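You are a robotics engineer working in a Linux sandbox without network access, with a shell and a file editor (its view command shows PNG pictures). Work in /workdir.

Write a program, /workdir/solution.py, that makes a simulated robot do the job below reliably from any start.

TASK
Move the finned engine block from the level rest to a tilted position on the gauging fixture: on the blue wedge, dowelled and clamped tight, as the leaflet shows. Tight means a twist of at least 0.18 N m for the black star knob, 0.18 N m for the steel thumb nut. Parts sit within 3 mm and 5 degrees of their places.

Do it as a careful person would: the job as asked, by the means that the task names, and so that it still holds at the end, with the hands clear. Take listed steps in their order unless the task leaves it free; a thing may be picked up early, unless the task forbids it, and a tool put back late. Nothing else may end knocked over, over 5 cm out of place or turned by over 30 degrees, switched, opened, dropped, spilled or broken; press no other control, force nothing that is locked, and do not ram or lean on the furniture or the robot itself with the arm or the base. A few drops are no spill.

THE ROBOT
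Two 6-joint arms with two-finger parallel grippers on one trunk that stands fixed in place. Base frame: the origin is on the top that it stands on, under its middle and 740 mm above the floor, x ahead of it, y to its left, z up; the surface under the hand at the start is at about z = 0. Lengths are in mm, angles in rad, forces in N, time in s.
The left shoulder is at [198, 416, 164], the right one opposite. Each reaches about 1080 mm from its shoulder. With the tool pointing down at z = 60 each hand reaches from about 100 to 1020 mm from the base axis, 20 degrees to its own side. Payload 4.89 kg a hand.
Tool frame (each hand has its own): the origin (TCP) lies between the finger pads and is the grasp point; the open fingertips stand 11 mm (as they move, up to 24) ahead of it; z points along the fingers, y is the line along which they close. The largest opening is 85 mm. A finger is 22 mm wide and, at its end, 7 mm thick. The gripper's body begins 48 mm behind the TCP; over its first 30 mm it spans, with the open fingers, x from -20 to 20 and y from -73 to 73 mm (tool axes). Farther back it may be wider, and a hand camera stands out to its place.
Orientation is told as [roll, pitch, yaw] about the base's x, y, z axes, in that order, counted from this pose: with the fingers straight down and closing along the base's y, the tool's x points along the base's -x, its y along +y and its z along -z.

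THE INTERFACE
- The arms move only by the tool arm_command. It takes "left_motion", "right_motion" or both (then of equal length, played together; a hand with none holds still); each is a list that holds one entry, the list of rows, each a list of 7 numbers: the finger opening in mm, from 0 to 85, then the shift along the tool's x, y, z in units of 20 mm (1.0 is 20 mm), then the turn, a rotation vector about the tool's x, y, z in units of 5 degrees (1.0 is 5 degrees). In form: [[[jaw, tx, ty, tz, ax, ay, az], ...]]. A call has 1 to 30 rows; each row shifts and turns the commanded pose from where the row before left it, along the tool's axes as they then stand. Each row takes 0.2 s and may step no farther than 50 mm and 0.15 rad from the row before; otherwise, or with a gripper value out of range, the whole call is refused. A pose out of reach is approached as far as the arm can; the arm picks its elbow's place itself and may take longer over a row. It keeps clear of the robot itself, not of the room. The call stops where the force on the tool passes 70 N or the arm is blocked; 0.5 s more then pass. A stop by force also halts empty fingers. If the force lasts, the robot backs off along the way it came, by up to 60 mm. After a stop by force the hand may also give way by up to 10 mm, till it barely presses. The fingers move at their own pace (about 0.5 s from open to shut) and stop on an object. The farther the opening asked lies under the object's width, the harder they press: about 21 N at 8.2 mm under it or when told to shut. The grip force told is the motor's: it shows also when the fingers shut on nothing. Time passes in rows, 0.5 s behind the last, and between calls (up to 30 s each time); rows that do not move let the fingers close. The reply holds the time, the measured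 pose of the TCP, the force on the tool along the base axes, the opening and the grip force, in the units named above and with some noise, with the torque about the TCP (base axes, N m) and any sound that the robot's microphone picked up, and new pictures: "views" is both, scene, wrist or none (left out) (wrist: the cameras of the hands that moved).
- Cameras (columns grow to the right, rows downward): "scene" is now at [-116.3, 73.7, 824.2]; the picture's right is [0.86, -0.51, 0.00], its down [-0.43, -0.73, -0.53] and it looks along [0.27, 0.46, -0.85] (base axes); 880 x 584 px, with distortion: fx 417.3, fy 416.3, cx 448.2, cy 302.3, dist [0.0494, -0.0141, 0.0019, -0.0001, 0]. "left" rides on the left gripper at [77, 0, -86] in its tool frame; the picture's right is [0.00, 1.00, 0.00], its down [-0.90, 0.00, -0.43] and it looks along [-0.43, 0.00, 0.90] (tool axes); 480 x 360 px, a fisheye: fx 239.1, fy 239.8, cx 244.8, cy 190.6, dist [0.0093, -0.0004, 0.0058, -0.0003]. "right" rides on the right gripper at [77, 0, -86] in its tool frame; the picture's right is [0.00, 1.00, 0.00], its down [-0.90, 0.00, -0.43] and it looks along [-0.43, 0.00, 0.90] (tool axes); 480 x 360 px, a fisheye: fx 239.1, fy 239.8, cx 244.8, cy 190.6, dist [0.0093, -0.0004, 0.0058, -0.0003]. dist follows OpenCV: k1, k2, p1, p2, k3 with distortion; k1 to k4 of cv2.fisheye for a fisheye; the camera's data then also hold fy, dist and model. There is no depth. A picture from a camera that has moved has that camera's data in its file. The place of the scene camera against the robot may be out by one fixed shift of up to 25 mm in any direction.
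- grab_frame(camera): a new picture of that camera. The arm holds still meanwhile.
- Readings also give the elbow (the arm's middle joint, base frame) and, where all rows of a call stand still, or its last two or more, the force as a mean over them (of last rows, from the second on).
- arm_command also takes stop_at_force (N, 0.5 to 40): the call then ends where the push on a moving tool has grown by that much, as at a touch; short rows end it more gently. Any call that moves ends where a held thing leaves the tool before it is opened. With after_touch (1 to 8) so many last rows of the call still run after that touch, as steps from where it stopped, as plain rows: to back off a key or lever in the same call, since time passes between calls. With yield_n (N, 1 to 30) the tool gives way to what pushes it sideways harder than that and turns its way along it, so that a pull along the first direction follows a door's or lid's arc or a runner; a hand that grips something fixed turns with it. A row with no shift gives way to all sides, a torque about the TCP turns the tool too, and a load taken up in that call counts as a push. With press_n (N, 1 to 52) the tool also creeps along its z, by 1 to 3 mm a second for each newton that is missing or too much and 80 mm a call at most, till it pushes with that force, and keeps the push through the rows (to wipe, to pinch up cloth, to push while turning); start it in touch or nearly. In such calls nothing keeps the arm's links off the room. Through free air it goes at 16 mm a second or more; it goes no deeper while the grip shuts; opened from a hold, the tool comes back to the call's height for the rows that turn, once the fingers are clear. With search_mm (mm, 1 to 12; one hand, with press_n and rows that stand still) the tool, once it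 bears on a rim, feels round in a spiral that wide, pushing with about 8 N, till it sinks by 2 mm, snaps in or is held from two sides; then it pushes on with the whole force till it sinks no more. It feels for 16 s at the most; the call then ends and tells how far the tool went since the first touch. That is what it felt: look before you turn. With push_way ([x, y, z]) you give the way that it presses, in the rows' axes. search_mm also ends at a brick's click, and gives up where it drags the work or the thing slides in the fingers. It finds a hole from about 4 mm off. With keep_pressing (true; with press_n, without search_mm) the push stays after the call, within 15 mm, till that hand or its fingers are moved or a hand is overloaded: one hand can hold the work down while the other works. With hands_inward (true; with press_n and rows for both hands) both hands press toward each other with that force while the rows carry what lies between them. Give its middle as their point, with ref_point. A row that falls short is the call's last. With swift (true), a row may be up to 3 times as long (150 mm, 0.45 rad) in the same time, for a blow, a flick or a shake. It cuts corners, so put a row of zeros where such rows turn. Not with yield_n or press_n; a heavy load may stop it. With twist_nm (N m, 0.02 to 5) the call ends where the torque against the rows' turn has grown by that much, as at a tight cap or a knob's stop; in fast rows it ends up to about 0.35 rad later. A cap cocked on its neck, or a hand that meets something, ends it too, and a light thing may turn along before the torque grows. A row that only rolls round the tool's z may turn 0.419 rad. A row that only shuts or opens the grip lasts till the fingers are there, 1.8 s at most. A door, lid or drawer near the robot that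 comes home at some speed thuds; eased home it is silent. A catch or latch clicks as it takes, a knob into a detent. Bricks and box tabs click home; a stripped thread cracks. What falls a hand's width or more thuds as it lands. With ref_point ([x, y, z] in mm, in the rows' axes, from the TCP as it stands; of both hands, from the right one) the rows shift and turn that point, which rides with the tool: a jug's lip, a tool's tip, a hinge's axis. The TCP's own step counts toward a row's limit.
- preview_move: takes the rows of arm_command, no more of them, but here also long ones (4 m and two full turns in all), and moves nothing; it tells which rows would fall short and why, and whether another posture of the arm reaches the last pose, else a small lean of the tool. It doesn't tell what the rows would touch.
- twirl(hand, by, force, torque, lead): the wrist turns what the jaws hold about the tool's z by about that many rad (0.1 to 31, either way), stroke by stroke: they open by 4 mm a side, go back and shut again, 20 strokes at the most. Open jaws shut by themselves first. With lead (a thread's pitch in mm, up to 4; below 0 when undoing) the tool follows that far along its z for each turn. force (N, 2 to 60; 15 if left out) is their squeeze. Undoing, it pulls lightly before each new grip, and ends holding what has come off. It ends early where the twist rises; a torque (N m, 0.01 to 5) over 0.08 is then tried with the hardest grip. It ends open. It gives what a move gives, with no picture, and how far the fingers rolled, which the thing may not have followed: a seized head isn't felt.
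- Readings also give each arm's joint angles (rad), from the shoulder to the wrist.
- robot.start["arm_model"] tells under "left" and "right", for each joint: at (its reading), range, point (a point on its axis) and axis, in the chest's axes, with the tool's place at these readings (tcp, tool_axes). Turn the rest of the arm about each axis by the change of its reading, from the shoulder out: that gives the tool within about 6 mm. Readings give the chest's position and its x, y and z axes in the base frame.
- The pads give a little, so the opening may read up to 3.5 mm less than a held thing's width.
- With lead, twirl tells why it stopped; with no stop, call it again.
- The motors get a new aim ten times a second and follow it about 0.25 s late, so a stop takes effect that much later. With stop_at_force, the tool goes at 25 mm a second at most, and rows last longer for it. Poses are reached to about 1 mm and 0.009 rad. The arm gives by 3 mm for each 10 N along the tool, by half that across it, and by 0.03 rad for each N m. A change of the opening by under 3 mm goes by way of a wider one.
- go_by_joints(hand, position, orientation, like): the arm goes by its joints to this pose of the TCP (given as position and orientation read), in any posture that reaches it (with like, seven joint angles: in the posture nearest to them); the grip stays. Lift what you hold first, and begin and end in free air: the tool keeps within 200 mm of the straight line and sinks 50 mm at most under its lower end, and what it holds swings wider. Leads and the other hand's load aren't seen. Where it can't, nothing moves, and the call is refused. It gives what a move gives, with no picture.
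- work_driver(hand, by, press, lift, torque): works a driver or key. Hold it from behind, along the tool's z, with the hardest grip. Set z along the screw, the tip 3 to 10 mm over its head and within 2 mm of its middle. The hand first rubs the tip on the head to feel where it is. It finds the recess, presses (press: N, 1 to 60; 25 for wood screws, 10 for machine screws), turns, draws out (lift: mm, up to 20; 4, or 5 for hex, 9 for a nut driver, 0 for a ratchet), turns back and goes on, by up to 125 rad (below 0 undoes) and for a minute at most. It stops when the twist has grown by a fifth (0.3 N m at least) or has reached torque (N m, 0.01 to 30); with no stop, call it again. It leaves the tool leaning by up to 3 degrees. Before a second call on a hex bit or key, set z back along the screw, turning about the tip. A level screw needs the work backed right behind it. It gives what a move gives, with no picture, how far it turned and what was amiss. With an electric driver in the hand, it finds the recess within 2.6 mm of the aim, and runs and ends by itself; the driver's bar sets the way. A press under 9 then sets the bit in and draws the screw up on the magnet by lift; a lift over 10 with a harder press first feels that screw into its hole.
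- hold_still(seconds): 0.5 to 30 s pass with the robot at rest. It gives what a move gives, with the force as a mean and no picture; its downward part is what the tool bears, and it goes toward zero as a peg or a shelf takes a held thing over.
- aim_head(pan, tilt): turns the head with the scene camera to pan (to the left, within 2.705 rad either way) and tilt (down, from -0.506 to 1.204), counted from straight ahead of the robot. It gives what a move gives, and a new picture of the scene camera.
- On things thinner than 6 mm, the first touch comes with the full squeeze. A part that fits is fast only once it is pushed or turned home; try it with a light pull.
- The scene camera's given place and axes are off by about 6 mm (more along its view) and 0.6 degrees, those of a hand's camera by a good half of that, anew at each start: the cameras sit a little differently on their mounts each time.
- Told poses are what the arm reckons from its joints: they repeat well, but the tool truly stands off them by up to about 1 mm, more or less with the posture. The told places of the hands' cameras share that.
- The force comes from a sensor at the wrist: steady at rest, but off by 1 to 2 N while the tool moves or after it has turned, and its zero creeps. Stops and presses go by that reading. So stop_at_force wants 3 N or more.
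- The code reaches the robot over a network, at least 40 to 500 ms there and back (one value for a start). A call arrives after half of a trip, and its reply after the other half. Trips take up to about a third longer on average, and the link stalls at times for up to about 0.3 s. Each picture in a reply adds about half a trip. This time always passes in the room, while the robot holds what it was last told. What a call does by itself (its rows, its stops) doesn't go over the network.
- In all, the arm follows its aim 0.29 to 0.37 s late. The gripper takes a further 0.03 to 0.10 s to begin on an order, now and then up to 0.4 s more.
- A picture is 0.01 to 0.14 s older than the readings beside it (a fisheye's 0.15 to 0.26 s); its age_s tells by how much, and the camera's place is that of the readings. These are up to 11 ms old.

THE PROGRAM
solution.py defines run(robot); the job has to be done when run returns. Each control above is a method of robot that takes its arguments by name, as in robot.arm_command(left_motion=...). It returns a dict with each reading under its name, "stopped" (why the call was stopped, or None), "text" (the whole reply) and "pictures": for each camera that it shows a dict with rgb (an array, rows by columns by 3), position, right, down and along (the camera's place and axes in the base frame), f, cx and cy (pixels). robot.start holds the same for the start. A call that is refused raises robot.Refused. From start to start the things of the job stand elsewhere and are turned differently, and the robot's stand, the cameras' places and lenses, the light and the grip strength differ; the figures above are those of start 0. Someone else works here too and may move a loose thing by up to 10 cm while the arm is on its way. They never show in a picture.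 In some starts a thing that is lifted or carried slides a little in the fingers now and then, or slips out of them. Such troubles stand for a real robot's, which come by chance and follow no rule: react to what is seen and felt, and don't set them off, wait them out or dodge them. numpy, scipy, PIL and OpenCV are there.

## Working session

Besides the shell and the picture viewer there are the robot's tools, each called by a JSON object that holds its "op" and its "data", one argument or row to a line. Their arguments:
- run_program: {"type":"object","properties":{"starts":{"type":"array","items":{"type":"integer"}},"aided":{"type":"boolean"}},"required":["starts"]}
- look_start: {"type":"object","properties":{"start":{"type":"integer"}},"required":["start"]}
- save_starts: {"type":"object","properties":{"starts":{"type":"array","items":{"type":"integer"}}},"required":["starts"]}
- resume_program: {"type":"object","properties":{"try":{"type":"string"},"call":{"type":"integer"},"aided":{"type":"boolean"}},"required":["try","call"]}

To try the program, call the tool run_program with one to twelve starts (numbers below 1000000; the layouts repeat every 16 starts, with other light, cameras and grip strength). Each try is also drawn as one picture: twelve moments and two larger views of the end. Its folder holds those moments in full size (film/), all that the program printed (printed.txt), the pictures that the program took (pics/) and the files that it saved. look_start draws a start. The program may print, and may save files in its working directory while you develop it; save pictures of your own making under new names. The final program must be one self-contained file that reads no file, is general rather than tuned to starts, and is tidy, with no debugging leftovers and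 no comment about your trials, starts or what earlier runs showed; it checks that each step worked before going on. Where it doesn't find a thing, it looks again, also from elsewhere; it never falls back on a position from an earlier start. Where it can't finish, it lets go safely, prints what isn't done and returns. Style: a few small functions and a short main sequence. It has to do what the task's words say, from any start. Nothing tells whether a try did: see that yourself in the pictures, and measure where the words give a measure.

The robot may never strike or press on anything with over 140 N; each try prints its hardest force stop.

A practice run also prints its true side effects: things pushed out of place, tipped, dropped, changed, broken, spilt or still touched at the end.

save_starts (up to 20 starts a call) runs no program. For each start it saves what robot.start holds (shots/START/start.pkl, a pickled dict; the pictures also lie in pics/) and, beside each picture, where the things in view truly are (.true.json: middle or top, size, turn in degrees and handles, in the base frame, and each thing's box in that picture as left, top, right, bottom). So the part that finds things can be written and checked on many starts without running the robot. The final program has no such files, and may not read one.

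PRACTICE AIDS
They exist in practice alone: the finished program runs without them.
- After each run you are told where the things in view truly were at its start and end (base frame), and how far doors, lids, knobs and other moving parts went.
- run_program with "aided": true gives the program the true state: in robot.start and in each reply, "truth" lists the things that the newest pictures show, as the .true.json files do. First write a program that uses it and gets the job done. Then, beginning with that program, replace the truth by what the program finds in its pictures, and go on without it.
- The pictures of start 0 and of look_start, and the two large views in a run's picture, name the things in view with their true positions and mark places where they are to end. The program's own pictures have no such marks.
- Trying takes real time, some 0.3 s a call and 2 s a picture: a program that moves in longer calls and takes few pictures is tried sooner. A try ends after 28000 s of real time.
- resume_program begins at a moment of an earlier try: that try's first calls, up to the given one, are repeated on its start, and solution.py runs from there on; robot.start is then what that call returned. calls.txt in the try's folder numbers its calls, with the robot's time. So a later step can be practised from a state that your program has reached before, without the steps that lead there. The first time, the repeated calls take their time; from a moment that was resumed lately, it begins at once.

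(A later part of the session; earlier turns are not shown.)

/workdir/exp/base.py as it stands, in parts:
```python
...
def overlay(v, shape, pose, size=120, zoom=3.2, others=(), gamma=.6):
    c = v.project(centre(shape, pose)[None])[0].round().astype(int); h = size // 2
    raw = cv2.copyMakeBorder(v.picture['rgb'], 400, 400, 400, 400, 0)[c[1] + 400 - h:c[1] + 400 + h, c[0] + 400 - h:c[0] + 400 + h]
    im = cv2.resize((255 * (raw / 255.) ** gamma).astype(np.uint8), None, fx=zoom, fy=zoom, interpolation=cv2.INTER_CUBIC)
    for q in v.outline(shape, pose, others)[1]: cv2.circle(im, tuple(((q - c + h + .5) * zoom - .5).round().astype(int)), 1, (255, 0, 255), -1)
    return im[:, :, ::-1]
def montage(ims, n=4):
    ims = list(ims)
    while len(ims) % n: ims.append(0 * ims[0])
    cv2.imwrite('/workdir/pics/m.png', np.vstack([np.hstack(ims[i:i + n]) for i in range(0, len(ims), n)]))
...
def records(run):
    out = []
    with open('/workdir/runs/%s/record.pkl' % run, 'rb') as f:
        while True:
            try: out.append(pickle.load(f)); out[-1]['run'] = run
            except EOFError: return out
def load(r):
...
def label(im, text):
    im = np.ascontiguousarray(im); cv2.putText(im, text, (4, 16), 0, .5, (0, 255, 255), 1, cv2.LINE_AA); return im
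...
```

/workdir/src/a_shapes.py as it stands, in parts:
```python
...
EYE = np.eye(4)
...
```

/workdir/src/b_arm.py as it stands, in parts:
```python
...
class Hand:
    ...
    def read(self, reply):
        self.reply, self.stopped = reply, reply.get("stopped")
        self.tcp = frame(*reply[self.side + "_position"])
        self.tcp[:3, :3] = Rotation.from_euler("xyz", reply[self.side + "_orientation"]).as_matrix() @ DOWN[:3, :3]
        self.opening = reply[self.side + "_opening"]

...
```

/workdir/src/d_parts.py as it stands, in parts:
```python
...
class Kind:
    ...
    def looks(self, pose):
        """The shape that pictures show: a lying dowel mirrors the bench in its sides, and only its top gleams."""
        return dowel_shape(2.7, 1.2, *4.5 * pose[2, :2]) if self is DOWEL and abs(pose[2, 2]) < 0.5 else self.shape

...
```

{"op": "run_program", "data": {
  "starts": [5,7,8,9,11,12,13,14,15,6,3,10]
}}

```text
start 5: the program ran to its end; ended at 992 s after 464 calls; force stops 0; side effects: none; picture: runs/040_start5/film.png
truly, at the start (base frame, mm): blue tilt wedge middle [260.0, 187.0, 50.0], turned -90.0 degrees; steel dowel middle [399.0, 1041.0, 18.0], turned 149.0 degrees; steel dowel middle [445.0, 631.0, 18.0], turned -90.0 degrees; finned engine block middle [243.0, 480.0, 55.0], turned 60.0 degrees; brass clamp disc middle [99.0, 656.0, 8.0], turned -73.0 degrees; steel thumb nut middle [242.0, 867.0, 9.0], turned -52.0 degrees; black star knob middle [519.0, 921.0, 13.0], turned -7.0 degrees; hinge pin middle [385.0, -63.0, 47.0], turned -90.0 degrees; nylon washer middle [320.0, -37.0, 21.0], turned -90.0 degrees; nylon washer middle [320.0, -89.0, 21.0], turned -90.0 degrees; dowel holder middle [330.0, 840.0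, 8.0], turned -90.0 degrees; flanged bush middle [255.0, -37.0, 18.0], turned -90.0 degrees; hinge pin middle [385.0, -167.0, 47.0], turned -90.0 degrees; red locking cap middle [320.0, -141.0, 18.0], turned 0.0 degrees; peg board middle [320.0, -115.0, 13.0], turned -90.0 degrees; flanged bush middle [255.0, -89.0, 18.0], turned -90.0 degrees
truly, at the end (base frame, mm): blue tilt wedge middle [285.0, 462.0, 66.0], turned -90.0 degrees; steel dowel middle [285.0, 451.0, 53.0], turned 89.0 degrees; steel dowel middle [285.0, 525.0, 79.0], turned -75.0 degrees; finned engine block middle [286.0, 476.0, 97.0], turned 90.0 degrees; brass clamp disc middle [285.0, 462.0, 136.0], turned -166.0 degrees; steel thumb nut middle [285.0, 400.0, 33.0], turned 153.0 degrees; black star knob middle [285.0, 456.0, 156.0], turned -124.0 degrees
The block is set up on the blue wedge, dowelled and clamped tight.

start 7: the program ran to its end; ended at 1038 s after 437 calls; force stops 0; side effects: none; picture: runs/040_start7/film.png
truly, at the start (base frame, mm): blue tilt wedge middle [260.0, 187.0, 50.0], turned -90.0 degrees; steel dowel middle [248.0, 983.0, 18.0], turned 92.0 degrees; steel dowel middle [358.0, 772.0, 18.0], turned -174.0 degrees; finned engine block middle [319.0, 512.0, 55.0], turned -69.0 degrees; brass clamp disc middle [403.0, 929.0, 8.0], turned 101.0 degrees; steel thumb nut middle [169.0, 654.0, 9.0], turned 152.0 degrees; black star knob middle [53.0, 703.0, 13.0], turned 7.0 degrees; hinge pin middle [385.0, -63.0, 47.0], turned -90.0 degrees; dowel holder middle [330.0, 840.0, 8.0], turned -90.0 degrees; red tilt wedge middle [365.0, 194.0, 58.0], turned -90.0 degrees; nylon washer middle [320.0, -37.0, 21.0], turned -90.0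 degrees; nylon washer middle [320.0, -89.0, 21.0], turned -90.0 degrees; hinge pin middle [385.0, -167.0, 47.0], turned -90.0 degrees; flanged bush middle [255.0, -37.0, 18.0], turned -90.0 degrees; peg board middle [320.0, -115.0, 13.0], turned -90.0 degrees; red locking cap middle [320.0, -141.0, 18.0], turned 0.0 degrees
truly, at the end (base frame, mm): blue tilt wedge middle [285.0, 462.0, 66.0], turned -90.0 degrees; steel dowel middle [285.0, 525.0, 79.0], turned 60.0 degrees; steel dowel middle [285.0, 451.0, 53.0], turned 48.0 degrees; finned engine block middle [285.0, 476.0, 97.0], turned -90.0 degrees; brass clamp disc middle [286.0, 462.0, 136.0], turned 26.0 degrees; steel thumb nut middle [285.0, 400.0, 33.0], turned -60.0 degrees; black star knob middle [285.0, 456.0, 156.0], turned -170.0 degrees
The block is set up on the blue wedge, dowelled and clamped tight.

start 8: the program ran to its end; ended at 989 s after 541 calls; force stops 0; side effects: none; picture: runs/040_start8/film.png
truly, at the start (base frame, mm): blue tilt wedge middle [260.0, 187.0, 50.0], turned -90.0 degrees; steel dowel middle [73.0, 735.0, 18.0], turned -146.0 degrees; steel dowel middle [356.0, 622.0, 18.0], turned -174.0 degrees; finned engine block middle [260.0, 488.0, 55.0], turned 0.0 degrees; brass clamp disc middle [403.0, 910.0, 8.0], turned 147.0 degrees; steel thumb nut middle [374.0, 982.0, 9.0], turned 61.0 degrees; black star knob middle [137.0, 773.0, 13.0], turned 111.0 degrees; dowel holder middle [330.0, 840.0, 8.0], turned -90.0 degrees; hinge pin middle [385.0, -63.0, 47.0], turned -90.0 degrees; leaflet middle [501.0, 604.0, 133.0], turned -94.0 degrees; nylon washer middle [320.0, -37.0, 21.0], turned -90.0 degrees; red tilt wedge middle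 [365.0, 194.0, 58.0], turned -90.0 degrees; nylon washer middle [320.0, -89.0, 21.0], turned -90.0 degrees; flanged bush middle [255.0, -37.0, 18.0], turned -90.0 degrees; hinge pin middle [385.0, -167.0, 47.0], turned -90.0 degrees; flanged bush middle [255.0, -89.0, 18.0], turned -90.0 degrees
truly, at the end (base frame, mm): blue tilt wedge middle [285.0, 462.0, 66.0], turned -90.0 degrees; steel dowel middle [285.0, 524.0, 79.0], turned 156.0 degrees; steel dowel middle [274.0, 421.0, 30.0], turned 88.0 degrees; finned engine block middle [200.0, 919.0, 39.0], turned 90.0 degrees; brass clamp disc middle [403.0, 910.0, 8.0], turned 147.0 degrees; steel thumb nut middle [285.0, 400.0, 33.0], turned -66.0 degrees; black star knob middle [520.0, 280.0, 13.0], turned 31.0 degrees
Looking again, as there is no room to take the dowel.
Looking again, as there is no room to take the dowel.
Looking again, as there is no room to take the dowel.
Looking again, as there is no room to take the dowel.
Looking again, as there is no room to take the dowel.
Looking again, as there is no room to take the dowel.
Looking again, as there is no room to take the dowel.
Stopped, as there is no room to take the dowel. Not done: dowel, engine block, clamp disc, star knob

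start 9: the program ran to its end; ended at 1277 s after 680 calls; force stops 0; side effects: none; picture: runs/040_start9/film.png
truly, at the start (base frame, mm): blue tilt wedge middle [260.0, 187.0, 50.0], turned -90.0 degrees; steel dowel middle [389.0, 626.0, 18.0], turned 67.0 degrees; steel dowel middle [173.0, 700.0, 18.0], turned 168.0 degrees; finned engine block middle [321.0, 515.0, 55.0], turned -45.0 degrees; brass clamp disc middle [204.0, 891.0, 8.0], turned -13.0 degrees; steel thumb nut middle [482.0, 966.0, 9.0], turned -21.0 degrees; black star knob middle [432.0, 758.0, 13.0], turned 123.0 degrees; hinge pin middle [385.0, -63.0, 47.0], turned -90.0 degrees; nylon washer middle [320.0, -37.0, 21.0], turned -90.0 degrees; dowel holder middle [330.0, 840.0, 8.0], turned -90.0 degrees; nylon washer middle [320.0, -89.0, 21.0], turned -90.0 degrees; red tilt wedge middle [365.0, 194.0, 58.0], turned -90.0 degrees; flanged bush middle [255.0, -37.0, 18.0], turned -90.0 degrees; hinge pin middle [385.0, -167.0, 47.0], turned -90.0 degrees; flanged bush middle [255.0, -89.0, 18.0], turned -90.0 degrees; peg board middle [320.0, -115.0, 13.0], turned -90.0 degrees
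truly, at the end (base frame, mm): blue tilt wedge middle [285.0, 462.0, 66.0], turned -90.0 degrees; steel dowel middle [285.0, 451.0, 53.0], turned -30.0 degrees; finned engine block middle [687.0, 234.0, 28.0], turned -82.0 degrees; brass clamp disc middle [280.0, 1000.0, 8.0], turned -16.0 degrees; steel thumb nut middle [285.0, 400.0, 33.0], turned 171.0 degrees
Looking again, as the dowel is not where it was expected.
Looking again, as the engine block did not come along: stopped in row 7 (left hand): the held thing left the tool; the commanded pose is now the measured one.
Looking again, as the clamp disc did not come along: stopped in row 7 (left hand): the held thing left the tool; the commanded pose is now the measured one.
Looking again, as the left hand was stopped on its way: stopped in row 8 (left hand): the held thing left the tool; the commanded pose is now the measured one.
Looking again, as there is no room to take the engine block.
Looking again, as there is no room to take the engine block.
Looking again, as there is no room to take the engine block.
Looking again, as there is no room to take the engine block.
Looking again, as there is no room to take the engine block.
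Looking again, as there is no room to take the engine block.
Stopped, as there is no room to take the engine block. Not done: engine block, clamp disc, star knob

start 11: the program ran to its end; ended at 1049 s after 496 calls; force stops 0; side effects: none; picture: runs/040_start11/film.png
truly, at the start (base frame, mm): blue tilt wedge middle [260.0, 187.0, 50.0], turned -90.0 degrees; steel dowel middle [248.0, 897.0, 18.0], turned 103.0 degrees; steel dowel middle [397.0, 680.0, 18.0], turned -76.0 degrees; finned engine block middle [383.0, 481.0, 46.0], turned -80.0 degrees; brass clamp disc middle [134.0, 625.0, 8.0], turned -137.0 degrees; steel thumb nut middle [395.0, 609.0, 9.0], turned -148.0 degrees; black star knob middle [314.0, 949.0, 13.0], turned 8.0 degrees; hinge pin middle [385.0, -63.0, 47.0], turned -90.0 degrees; nylon washer middle [320.0, -37.0, 21.0], turned -90.0 degrees; hinge pin middle [385.0, -167.0, 47.0], turned -90.0 degrees; nylon washer middle [320.0, -89.0, 21.0], turned -90.0 degrees; red tilt wedge middle [365.0, 194.0, 58.0], turned -90.0 degrees; peg board middle [320.0, -115.0, 13.0], turned -90.0 degrees; red locking cap middle [320.0, -141.0, 18.0], turned 0.0 degrees; flanged bush middle [255.0, -37.0, 18.0], turned -90.0 degrees; flanged bush middle [255.0, -89.0, 18.0], turned -90.0 degrees
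truly, at the end (base frame, mm): blue tilt wedge middle [285.0, 462.0, 66.0], turned -90.0 degrees; steel dowel middle [286.0, 451.0, 53.0], turned -48.0 degrees; steel dowel middle [286.0, 524.0, 79.0], turned -76.0 degrees; finned engine block middle [285.0, 476.0, 97.0], turned -90.0 degrees; brass clamp disc middle [285.0, 462.0, 136.0], turned 130.0 degrees; steel thumb nut middle [285.0, 400.0, 33.0], turned 93.0 degrees; black star knob middle [285.0, 456.0, 156.0], turned -108.0 degrees
Looking again, as the fingers missed the clamp disc.
The block is set up on the blue wedge, dowelled and clamped tight.

start 12: the program ran to its end; ended at 848 s after 453 calls; force stops 0; side effects: none; picture: runs/040_start12/film.png
truly, at the start (base frame, mm): blue tilt wedge middle [260.0, 187.0, 50.0], turned -90.0 degrees; steel dowel middle [143.0, 648.0, 18.0], turned -68.0 degrees; steel dowel middle [336.0, 928.0, 18.0], turned 142.0 degrees; finned engine block middle [419.0, 679.0, 28.0], turned -79.0 degrees; brass clamp disc middle [402.0, 916.0, 8.0], turned -147.0 degrees; steel thumb nut middle [121.0, 596.0, 9.0], turned 114.0 degrees; black star knob middle [436.0, 809.0, 13.0], turned -120.0 degrees; hinge pin middle [385.0, -63.0, 47.0], turned -90.0 degrees; nylon washer middle [320.0, -37.0, 21.0], turned -90.0 degrees; dowel holder middle [330.0, 840.0, 8.0], turned -90.0 degrees; nylon washer middle [320.0, -89.0, 21.0], turned -90.0 degrees; flanged bush middle [255.0, -37.0, 18.0], turned -90.0 degrees; hinge pin middle [385.0, -167.0, 47.0], turned -90.0 degrees; red tilt wedge middle [365.0, 194.0, 58.0], turned -90.0 degrees; flanged bush middle [255.0, -89.0, 18.0], turned -90.0 degrees; red locking cap middle [320.0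, -141.0, 18.0], turned 0.0 degrees
truly, at the end (base frame, mm): blue tilt wedge middle [286.0, 462.0, 66.0], turned -90.0 degrees; steel dowel middle [286.0, 524.0, 79.0], turned -115.0 degrees; steel dowel middle [286.0, 451.0, 53.0], turned 7.0 degrees; finned engine block middle [286.0, 476.0, 97.0], turned -89.0 degrees; brass clamp disc middle [286.0, 462.0, 136.0], turned 153.0 degrees; steel thumb nut middle [285.0, 400.0, 33.0], turned -48.0 degrees; black star knob middle [286.0, 455.0, 156.0], turned 137.0 degrees
Looking again, as the engine block has been moved.
The block is set up on the blue wedge, dowelled and clamped tight.

start 13: the program ran to its end; ended at 1088 s after 604 calls; force stops 0; side effects: none; picture: runs/040_start13/film.png
truly, at the start (base frame, mm): blue tilt wedge middle [260.0, 187.0, 50.0], turned -90.0 degrees; steel dowel middle [329.0, 945.0, 18.0], turned -92.0 degrees; steel dowel middle [226.0, 891.0, 18.0], turned -44.0 degrees; finned engine block middle [334.0, 475.0, 55.0], turned -27.0 degrees; brass clamp disc middle [402.0, 629.0, 8.0], turned -28.0 degrees; steel thumb nut middle [228.0, 784.0, 9.0], turned -145.0 degrees; black star knob middle [426.0, 805.0, 13.0], turned -85.0 degrees; hinge pin middle [385.0, -63.0, 47.0], turned -90.0 degrees; dowel holder middle [330.0, 840.0, 8.0], turned -90.0 degrees; nylon washer middle [320.0, -37.0, 21.0], turned -90.0 degrees; hinge pin middle [385.0, -167.0, 47.0], turned -90.0 degrees; nylon washer middle [320.0, -89.0, 21.0], turned -90.0 degrees; red tilt wedge middle [365.0, 194.0, 58.0], turned -90.0 degrees; peg board middle [320.0, -115.0, 13.0], turned -90.0 degrees; red locking cap middle [320.0, -141.0, 18.0], turned 0.0 degrees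; flanged bush middle [255.0, -37.0, 18.0], turned -90.0 degrees
truly, at the end (base frame, mm): blue tilt wedge middle [284.0, 462.0, 66.0], turned -90.0 degrees; steel dowel middle [285.0, 451.0, 53.0], turned 132.0 degrees; steel dowel middle [285.0, 524.0, 79.0], turned -75.0 degrees; finned engine block middle [284.0, 475.0, 97.0], turned -90.0 degrees; brass clamp disc middle [284.0, 461.0, 136.0], turned -17.0 degrees; steel thumb nut middle [285.0, 400.0, 33.0], turned 59.0 degrees; black star knob middle [284.0, 455.0, 156.0], turned -176.0 degrees
Looking again, as the engine block has been moved.
The block is set up on the blue wedge, dowelled and clamped tight.

start 14: the program ran to its end; ended at 814 s after 404 calls; force stops 0; side effects: none; picture: runs/040_start14/film.png
truly, at the start (base frame, mm): blue tilt wedge middle [260.0, 187.0, 50.0], turned -90.0 degrees; steel dowel middle [248.0, 856.0, 18.0], turned -146.0 degrees; steel dowel middle [221.0, 936.0, 18.0], turned 37.0 degrees; finned engine block middle [243.0, 525.0, 55.0], turned -58.0 degrees; brass clamp disc middle [380.0, 953.0, 8.0], turned -175.0 degrees; steel thumb nut middle [129.0, 693.0, 9.0], turned -114.0 degrees; black star knob middle [405.0, 632.0, 13.0], turned 180.0 degrees; hinge pin middle [385.0, -63.0, 47.0], turned -90.0 degrees; nylon washer middle [320.0, -37.0, 21.0], turned -90.0 degrees; nylon washer middle [320.0, -89.0, 21.0], turned -90.0 degrees; hinge pin middle [385.0, -167.0, 47.0], turned -90.0 degrees; red tilt wedge middle [365.0, 194.0, 58.0], turned -90.0 degrees; peg board middle [320.0, -115.0, 13.0], turned -90.0 degrees; red locking cap middle [320.0, -141.0, 18.0], turned 0.0 degrees; flanged bush middle [255.0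, -37.0, 18.0], turned -90.0 degrees; dowel holder middle [330.0, 840.0, 8.0], turned -90.0 degrees
truly, at the end (base frame, mm): blue tilt wedge middle [285.0, 462.0, 66.0], turned -90.0 degrees; steel dowel middle [285.0, 450.0, 53.0], turned 77.0 degrees; steel dowel middle [285.0, 524.0, 79.0], turned 2.0 degrees; finned engine block middle [284.0, 475.0, 97.0], turned -90.0 degrees; brass clamp disc middle [285.0, 461.0, 136.0], turned 113.0 degrees; steel thumb nut middle [285.0, 400.0, 33.0], turned 47.0 degrees; black star knob middle [285.0, 455.0, 156.0], turned 139.0 degrees
The block is set up on the blue wedge, dowelled and clamped tight.

start 15: the program ran to its end; ended at 885 s after 426 calls; force stops 0; side effects: none; picture: runs/040_start15/film.png
truly, at the start (base frame, mm): blue tilt wedge middle [260.0, -213.0, 50.0], turned -90.0 degrees; steel dowel middle [286.0, 558.0, 18.0], turned 63.0 degrees; steel dowel middle [397.0, 193.0, 18.0], turned 47.0 degrees; finned engine block middle [281.0, 473.0, 49.0], turned -142.0 degrees; brass clamp disc middle [97.0, 244.0, 8.0], turned -161.0 degrees; steel thumb nut middle [427.0, 264.0, 9.0], turned 146.0 degrees; black star knob middle [470.0, 487.0, 13.0], turned 170.0 degrees; leaflet middle [614.0, 139.0, 133.0], turned -90.0 degrees; bearing box middle [190.0, 1005.0, 8.0], turned -87.0 degrees; red tilt wedge middle [365.0, -206.0, 58.0], turned -90.0 degrees; blue mailer right inner wall middle [190.0, 1131.0, 2.0], turned to 0.0 degrees (shut 90.0, open 0.0); blue mailer right wall top middle [190.0, 1170.0, 2.0], turned to 0.0 degrees (shut 90.0, open 0.0)
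truly, at the end (base frame, mm): blue tilt wedge middle [284.0, 62.0, 66.0], turned -90.0 degrees; steel dowel middle [284.0, 51.0, 53.0], turned -56.0 degrees; steel dowel middle [284.0, 125.0, 79.0], turned -11.0 degrees; finned engine block middle [285.0, 76.0, 97.0], turned 90.0 degrees; brass clamp disc middle [285.0, 62.0, 136.0], turned -105.0 degrees; steel thumb nut middle [285.0, 0.0, 33.0], turned 60.0 degrees; black star knob middle [284.0, 56.0, 156.0], turned 80.0 degrees
truly, parts that move: blue mailer right inner wall turns from 90 (shut) to 0 (open) degrees: 0 at the start, 0 to 0 on the way, 0 at the end; blue mailer right wall top turns from 90 (shut) to 0 (open) degrees: 0 at the start, 0 to 0 on the way, 0 at the end; blue mailer right lid wing turns from 90 (shut) to 0 (open) degrees: 0 at the start, 0 to 0 on the way, 0 at the end; blue mailer right back ear turns from 90 (shut) to 0 (open) degrees: 0 at the start, 0 to 0 on the way, 0 at the end; blue mailer right outer wall turns from 90 (shut) to 0 (open) degrees: -0 at the start, -0 to -0 on the way, -0 at the end; blue mailer right front ear turns from 90 (shut) to 0 (open) degrees: -0 at the start, -0 to -0 on the way, -0 at the end
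Looking again, as the engine block has been moved.
The block is set up on the blue wedge, dowelled and clamped tight.

start 6: the program ran to its end; ended at 1126 s after 564 calls; force stops 0; side effects: none; picture: runs/040_start6/film.png
truly, at the start (base frame, mm): blue tilt wedge middle [210.0, 187.0, 50.0], turned -90.0 degrees; steel dowel middle [226.0, 963.0, 18.0], turned 96.0 degrees; steel dowel middle [389.0, 600.0, 18.0], turned 68.0 degrees; finned engine block middle [441.0, 760.0, 28.0], turned -86.0 degrees; brass clamp disc middle [75.0, 765.0, 8.0], turned -72.0 degrees; steel thumb nut middle [504.0, 825.0, 9.0], turned 38.0 degrees; black star knob middle [301.0, 848.0, 13.0], turned 117.0 degrees; hinge pin middle [335.0, -63.0, 47.0], turned -90.0 degrees; nylon washer middle [270.0, -37.0, 21.0], turned -90.0 degrees; hinge pin middle [335.0, -167.0, 47.0], turned -90.0 degrees; nylon washer middle [270.0, -89.0, 21.0], turned -90.0 degrees; red tilt wedge middle [315.0, 194.0, 58.0], turned -90.0 degrees; peg board middle [270.0, -115.0, 13.0], turned -90.0 degrees; red locking cap middle [270.0, -141.0, 18.0], turned 0.0 degrees; dowel holder middle [341.0, 752.0, 8.0], turned -78.0 degrees; flanged bush middle [205.0, -37.0, 18.0], turned -90.0 degrees
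truly, at the end (base frame, mm): blue tilt wedge middle [234.0, 462.0, 66.0], turned -90.0 degrees; steel dowel middle [235.0, 451.0, 53.0], turned 0.0 degrees; finned engine block middle [235.0, 476.0, 97.0], turned 90.0 degrees; brass clamp disc middle [235.0, 462.0, 136.0], turned -150.0 degrees; steel thumb nut middle [235.0, 400.0, 33.0], turned -91.0 degrees; black star knob middle [234.0, 456.0, 156.0], turned 21.0 degrees
Looking again, as the fingers missed the clamp disc.
The block is set up on the blue wedge, dowelled and clamped tight.

start 3: the program ran to its end; ended at 822 s after 418 calls; force stops 0; side effects: none; picture: runs/040_start3/film.png
truly, at the start (base frame, mm): blue tilt wedge middle [260.0, 187.0, 50.0], turned -90.0 degrees; steel dowel middle [189.0, 632.0, 18.0], turned 123.0 degrees; steel dowel middle [222.0, 800.0, 18.0], turned -53.0 degrees; finned engine block middle [280.0, 692.0, 63.0], turned 142.0 degrees; brass clamp disc middle [403.0, 949.0, 8.0], turned 78.0 degrees; steel thumb nut middle [187.0, 870.0, 9.0], turned 82.0 degrees; black star knob middle [84.0, 720.0, 13.0], turned -105.0 degrees; hinge pin middle [385.0, -63.0, 47.0], turned -90.0 degrees; nylon washer middle [320.0, -37.0, 21.0], turned -90.0 degrees; nylon washer middle [320.0, -89.0, 21.0], turned -90.0 degrees; flanged bush middle [255.0, -37.0, 18.0], turned -90.0 degrees; hinge pin middle [385.0, -167.0, 47.0], turned -90.0 degrees; red tilt wedge middle [365.0, 194.0, 58.0], turned -90.0 degrees; peg board middle [320.0, -115.0, 13.0], turned -90.0 degrees; flanged bush middle [255.0, -89.0, 18.0], turned -90.0 degrees; red locking cap middle [320.0, -141.0, 18.0], turned 0.0 degrees
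truly, at the end (base frame, mm): blue tilt wedge middle [285.0, 461.0, 66.0], turned -90.0 degrees; steel dowel middle [285.0, 524.0, 79.0], turned 94.0 degrees; steel dowel middle [286.0, 450.0, 53.0], turned 157.0 degrees; finned engine block middle [286.0, 475.0, 97.0], turned 90.0 degrees; brass clamp disc middle [286.0, 461.0, 136.0], turned 2.0 degrees; steel thumb nut middle [285.0, 400.0, 33.0], turned -74.0 degrees; black star knob middle [285.0, 455.0, 156.0], turned 157.0 degrees
The block is set up on the blue wedge, dowelled and clamped tight.

start 10: the program ran to its end; ended at 1250 s after 537 calls; force stops 0; side effects: none; picture: runs/040_start10/film.png
truly, at the start (base frame, mm): blue tilt wedge middle [260.0, 187.0, 50.0], turned -90.0 degrees; steel dowel middle [123.0, 593.0, 18.0], turned -66.0 degrees; steel dowel middle [379.0, 550.0, 6.0], turned 102.0 degrees; finned engine block middle [272.0, 934.0, 39.0], turned 92.0 degrees; brass clamp disc middle [430.0, 608.0, 8.0], turned 159.0 degrees; steel thumb nut middle [102.0, 656.0, 9.0], turned 8.0 degrees; black star knob middle [186.0, 787.0, 13.0], turned 80.0 degrees; hinge pin middle [385.0, -63.0, 47.0], turned -90.0 degrees; nylon washer middle [320.0, -37.0, 21.0], turned -90.0 degrees; dowel holder middle [330.0, 840.0, 8.0], turned -90.0 degrees; nylon washer middle [320.0, -89.0, 21.0], turned -90.0 degrees; flanged bush middle [255.0, -37.0, 18.0], turned -90.0 degrees; hinge pin middle [385.0, -167.0, 47.0], turned -90.0 degrees; red tilt wedge middle [365.0, 194.0, 58.0], turned -90.0 degrees; flanged bush middle [255.0, -89.0, 18.0], turned -90.0 degrees; peg board middle [320.0, -115.0, 13.0], turned -90.0 degrees
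truly, at the end (base frame, mm): blue tilt wedge middle [286.0, 462.0, 66.0], turned -90.0 degrees; steel dowel middle [285.0, 524.0, 79.0], turned -106.0 degrees; steel dowel middle [286.0, 451.0, 53.0], turned 23.0 degrees; finned engine block middle [286.0, 476.0, 97.0], turned 90.0 degrees; brass clamp disc middle [285.0, 462.0, 136.0], turned 116.0 degrees; steel thumb nut middle [285.0, 400.0, 33.0], turned -172.0 degrees; black star knob middle [286.0, 455.0, 156.0], turned -44.0 degrees
Looking again, as the fingers missed the thumb nut.
Looking again, as the left hand was stopped on its way: stopped in row 11 (left hand): the held thing left the tool; the commanded pose is now the measured one.
The block is set up on the blue wedge, dowelled and clamped tight.
```

```bash
cd /workdir; cat exp/lg.sh; exp/lg.sh 040_start8 'TROUBLE|FITTED|grip|found|touch|press|search|SOUND|inspect|hold|over' 200 | tail -62 | head -42
```

```text
#!/bin/bash
# lg.sh run_start [from-regex] [n]  -> compact log
grep -v '^  stroke\|^  fixtu' runs/$1/log.txt | sed -e 's/stopped in row/STOP/; s/ (left hand)//; s/the force on the tool changed.*//; s/; the commanded.*//; s/  */ /g; s/\[ /[/g; s/ r[0-9]* F/ F/' | awk -v pat="$2" -v n="${3:-1000}" 'pat==""||$0~pat{on=1} on&&k++<n' | cut -c1-170
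inspect dowel 0.61 [274.2 421.6 29.6 -4.2 90. ] seat [35.58 7.17 6.58 78.05 54.13 -54.69] c301 t594 F[-3.7 -1.9 -1.2] jaw 85.1 
TROUBLE there is no room to take the dowel c301 t594 F[-3.7 -1.9 -1.2] jaw 85.1 
 travel left 22 [340. -150. 310. 5.45 24.6 24.6 ]
 travel left 7 [450. 50. 310. 2.18 9.84 24.94]
 travel left 6 [300. 170. 310. 5.45 24.6 24.6 ]
 travel left 6 [400. 350. 310. 2.18 9.84 24.94]
 travel left 6 [400. 550. 310. 2.18 9.84 24.94]
 travel left 9 [280. 790. 310. 5.45 24.6 24.6 ]
 travel left 6 [470. 770. 310. 2.18 9.84 24.94]
 travel left 7 [420. 1000. 310. 2.18 9.84 24.94]
 travel left 7 [210. 980. 310. 5.45 24.6 24.6 ]
 travel left 26 [284.46 409.64 107.96 4.24 11.64 -49.81]
 travel left 20 [272.7 404.77 107.96 11.23 -5.24 49.81]
 unsure 0.51 [274.3 421.3 29.6 -20.9 90. ]
 sought dowel ['0.51 (292,420)']
inspect dowel 0.51 [274.3 421.3 29.6 -20.9 90. ] seat [36.22 7.31 6.82 79.14 53.65 -55.46] c334 t648 F[-0.7 0.1 -0.3] jaw 85.1 
TROUBLE there is no room to take the dowel c334 t648 F[-0.7 0.1 -0.3] jaw 85.1 
 travel left 28 [340. -250. 310. -5.45 24.6 -24.6 ]
 travel left 7 [450. -50. 310. -2.18 9.84 -24.94]
 travel left 6 [300. 70. 310. -5.45 24.6 -24.6 ]
 travel left 7 [400. 250. 310. -2.18 9.84 -24.94]
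 travel left 7 [400. 450. 310. -2.18 9.84 -24.94]
 travel left 8 [280. 690. 310. -5.45 24.6 -24.6 ]
 travel left 6 [470. 670. 310. -2.18 9.84 -24.94]
 travel left 8 [420. 900. 310. -2.18 9.84 -24.94]
 travel left 7 [210. 880. 310. -5.45 24.6 -24.6 ]
 travel left 21 [291.18 421.84 107.99 -5.24 11.23 -49.81]
 travel left 20 [274.54 405.2 107.99 11.23 -5.24 49.81]
inspect dowel 0.72 [273.5 421.5 29.7 -3.4 90. ] seat [36. 6.54 6.8 78.93 53.74 -55.31] c369 t706 F[0.8 -0.4 0. ] jaw 85.1 
TROUBLE there is no room to take the dowel c369 t706 F[0.8 -0.4 0. ] jaw 85.1 
 travel left 25 [320. -200. 310. 0. 25. 0.]
 travel left 7 [430. 0. 310. 0. 10. 0.]
 travel left 6 [280. 120. 310. 0. 25. 0.]
 travel left 7 [380. 300. 310. 0. 10. 0.]
 travel left 6 [380. 500. 310. 0. 10. 0.]
 travel left 9 [260. 740. 310. 0. 25. 0.]
 travel left 6 [450. 720. 310. 0. 10. 0.]
 travel left 8 [400. 950. 310. 0. 10. 0.]
 travel left 7 [190. 930. 310. 0. 25. 0.]
 travel left 23 [290.4 421.5 107.93 -5.24 11.23 -49.81]
 travel left 20 [273.77 404.87 107.93 11.23 -5.24 49.81]
inspect dowel 0.68 [274. 421.6 29.5 -2.3 90. ] seat [35.87 7. 6.61 78.7 53.85 -55.15] c403 t761 F[-0.1 0.5 0.2] jaw 85.1 
```

View /workdir/runs/040_start8/film.png

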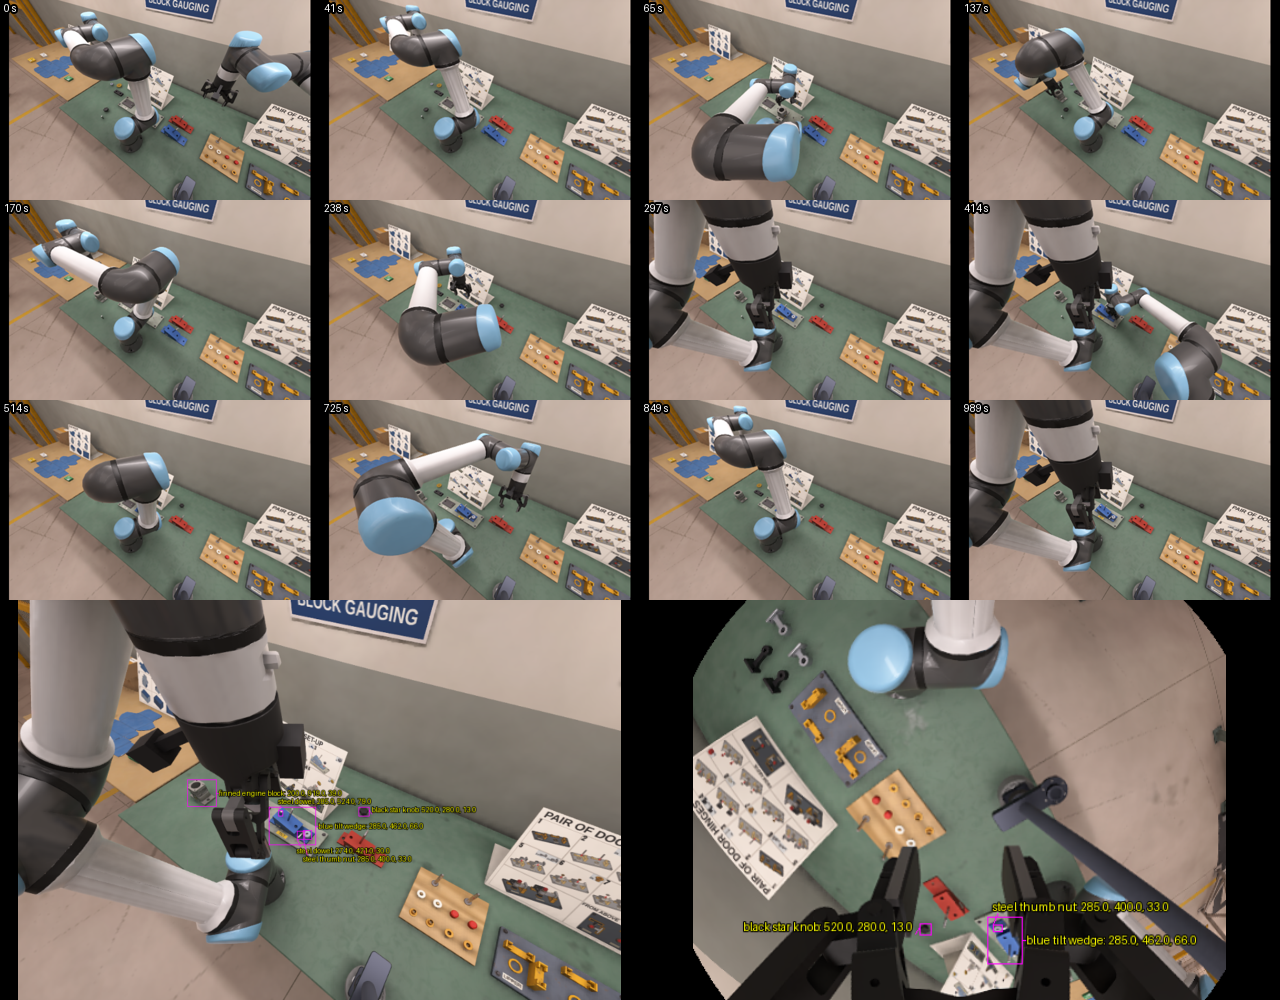

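```bash
cd /workdir; exp/lg.sh 040_start8 'FITTED thumb' 48; ls runs/040_start8/v*_dowel.jpg | head -30 | xargs -n1 basename | tr '\n' ' '
```

```text
FITTED thumb nut c217 t443 F[-2.1 -1.4 -0.7] jaw 85.1 
 travel left 30 [72.68 734.65 98.01 0. 0. -50. ]
 travel left 14 [72.68 734.65 98.01 0. 0. 50. ]
inspect dowel 0.83 [72.9 734.6 18.1 -0.3 0. ] seat [-170.71 -212.02 -128.11 -15.64 -15.69 88.69] c224 t457 F[-2.5 -0.9 -0.9] jaw 85.1 
grip dowel seat w12 take 11.7 leave 10.9 lean 10 7
 travel left 10 [67.38 744.17 96.48 -10.44 6.07 119.35]
take dowel 0.82 [-0.11 -0.31 -0. -0. -0. -0.01] c228 t464 F[-3.1 -1.9 -1.5] jaw 28.5 
 shut [0.45 -0.06 0.22 -0.13 -0.09 0.12] c231 t469 F[-0.1 -0.3 1.2] jaw 12.2 
 hold [0.65 0.4 0.34 0.15 0.13 0.22 0.12 0.14] [-0.04 -0.06 -0.01 0.01 -0.01 0.03] c233 t471 F[-0.3 -0.1 -1. ] jaw 12.2 
 travel left 16 [285.79 506.67 132.34 12.89 -1.55 60.67]
 hold [0.52 0.56 0.1 0.21 0.41 0.42 0.38 0.13] [0.02 0. 0.55 0.08 0.39 0.49] c236 t476 F[1.2 0.5 0.4] jaw 12.2 
 local 0.92 [-0.45 0.11 -0.16 0.03 -0. -0.08]
 over [-0.85 0.24 15.62 0.04 -0.29 -0.16] c238 t479 F[-0.5 0. -0.7] jaw 12.2 
 touch 0.0 [0.76 0.07 0.05 -0.15 0.45 0.15] c239 t481 F[-0.1 0.3 0.8] jaw 12.2 STOP 5: 
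 press -0.1 [0.67 -0.01 -0.11 -0.21 0.51 0.16] c240 t482 F[-0.1 -3.8 6.1] jaw 12.2 
 travel left 22 [285.03 524.34 158.86 0. 0. -50. ]
 travel left 20 [285.03 524.34 158.86 0. 0. 50. ]
inspect dowel 0.73 [285.2 523.8 79.3 58.1 20. ] seat [0.37 0.35 0.27 0.05 -0.17 149.64] c251 t501 F[-0.1 0. 0.8] jaw 85.1 
FITTED dowel c251 t501 F[-0.1 0. 0.8] jaw 85.1 
 travel left 14 [355.81 621.91 98.14 0. 0. -50. ]
 travel left 14 [355.81 621.91 98.14 0. 0. 50. ]
 unsure 0.58 [356.4 623. 18. 0.1 0. ]
 sought dowel ['0.59 (356,622)', '-0.13 (316,653)']
inspect dowel 0.58 [356.4 623. 18. 0.1 0. ] seat [-143.66 71.45 -90.13 -15.7 -15.66 89.03] c257 t511 F[0.4 1. 0.9] jaw 85.1 
grip dowel seat w12 take 10.2 leave 11.0 lean 20 7
 travel left 8 [378.14 622.99 94.88 -0.01 20. 0.06]
take dowel 0.47 [-0.14 0.59 -0. 0. 0. 0. ] c261 t518 F[1.4 0.6 1.1] jaw 28.5 
 shut [-0.09 0.34 -0.04 -0.13 0.51 0.06] c264 t523 F[0.3 0.5 0.1] jaw 12.2 
 hold [0.31 0.23 0.13 0.12 0.46 0.33 0.18 0.18] [0.15 0.01 0.82 0.36 12.48 -0.74] c266 t525 F[-0.6 1. -0.5] jaw 12.2 
 travel left 19 [285.75 429.42 106.87 22.71 17.54 -58.81]
 hold [0.58 0.37 0.38 0.28 0.3 0.48 0.44 0.47] [0.02 0.02 0. 0. -0. -0.07] c270 t532 F[1.4 1.5 0.3] jaw 12.2 
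 local 0.76 [-0.02 0.39 -0.02 -0.02 -0. 0.04]
 over [0.07 -0.59 15.16 -0.25 0.14 -0.37] c272 t535 F[0.1 0.7 -0.1] jaw 12.2 
 touch 10.7 [-0.43 0.58 10.68 0.06 -0.18 -0.25] c273 t536 F[-0.1 0.1 0. ] jaw 12.2 STOP 4: 
 press 10.5 [-0.63 0.69 10.48 -0.06 -0.18 -0.23] c274 t538 F[-3.6 -4.5 9. ] jaw 12.2 
 search 6.1 [0.89 -0.44 6.1 0.12 -0.04 -0.12] c275 t554 F[-3. -1.6 11.4] jaw 11.8 left joints allow a turn about the tool's z of: [1.745, -4.189] the left tool went since
 hold [0.35 0.29 0.5 0.23 0.35 0.52 0.55 0.39] [-0.18 0.08 3.51 -0.61 12.07 2.53] c277 t556 F[0. 0.1 -0.8] jaw 11.8 
 travel left 7 [285.83 432.54 111.27 9.81 16.14 -102.47]
 hold [0.33 0.24 0.11 0.19 -0.04 0.2 0.2 0.26] [-0.05 -0.01 -0.01 0. -0. -0.01] c280 t560 F[1.3 0.9 -0.6] jaw 11.8 
 local 0.77 [0.06 0.22 -0.06 0.04 0. -0.1 ]
 over [0.13 0.29 15.58 -0.15 0.33 -0.36] c282 t562 F[-0.4 0.1 -0.4] jaw 11.8 
 touch 0.0 [-0.46 -0.18 0.04 0.07 0. 0.18] c283 t564 F[0.1 -0.7 0.6] jaw 11.8 STOP 5: 
 press -1.0 [-0.94 0.35 -1.02 0.02 -0.11 0.17] c284 t565 F[-1.7 -0.2 5.1] jaw 11.8 
 travel left 8 [308.54 429.2 124.87 8.47 23.28 -49.25]
 travel left 14 [297.29 463.97 130.04 -4.24 11.64 49.81]
 unsure 0.30 [285.6 449.6 52.4 -105.7 20. ]
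 sought dowel ['0.73 (291,421)']
inspect dowel 0.73 [273.7 421.5 29.7 51.8 90. ] seat [35.74 6.72 6.75 78.24 54.04 -54.83] c293 t578 F[-3.8 -2.4 -0.9] jaw 85.1 
v038_inspect_dowel.jpg v039_inspect_dowel.jpg v040_take_dowel.jpg v041_hold_dowel.jpg v042_hold_dowel.jpg v044_inspect_dowel.jpg v045_inspect_dowel.jpg v046_inspect_dowel.jpg v047_inspect_dowel.jpg v048_take_dowel.jpg v049_hold_dowel.jpg v050_hold_dowel.jpg v052_hold_dowel.jpg v053_hold_dowel.jpg v055_inspect_dowel.jpg v056_inspect_dowel.jpg v057_inspect_dowel.jpg v058_inspect_dowel.jpg v068_inspect_dowel.jpg v069_inspect_dowel.jpg v079_inspect_dowel.jpg v080_inspect_dowel.jpg v090_inspect_dowel.jpg v091_inspect_dowel.jpg v101_inspect_dowel.jpg v102_inspect_dowel.jpg v112_inspect_dowel.jpg v113_inspect_dowel.jpg v123_inspect_dowel.jpg v124_inspect_dowel.jpg 
```

```bash
cd /workdir; export OMP_NUM_THREADS=1; cat > /tmp/v1.py <<'E'
exec(open('/workdir/exp/base.py').read())
run=sys.argv[1]; ims=[]
for r in records(run):
    if r['tag'] in sys.argv[2].split(',') and int(sys.argv[3])<=r['call']<=int(sys.argv[4]):
        r.setdefault('things',[]); V,k,th=load(r)
        for v in V:
            sz=int(sys.argv[5]) if len(sys.argv)>5 else 100
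            im=overlay(v,k.looks(r['pose']),r['pose'],size=sz,zoom=300/sz); raw=overlay(v,k.shape,r['pose'],size=sz,zoom=300/sz,others=[(type('S',(),{'solids':[np.array([[0,0,1,-1e6]])]}),EYE)])
            ims+= [label(raw,'%s c%d'%(r['tag'],r['call'])),im]
montage(ims[:20],4)
E
python3 /tmp/v1.py 040_start8 hold,take 228 282
```

```text
(no output)
```

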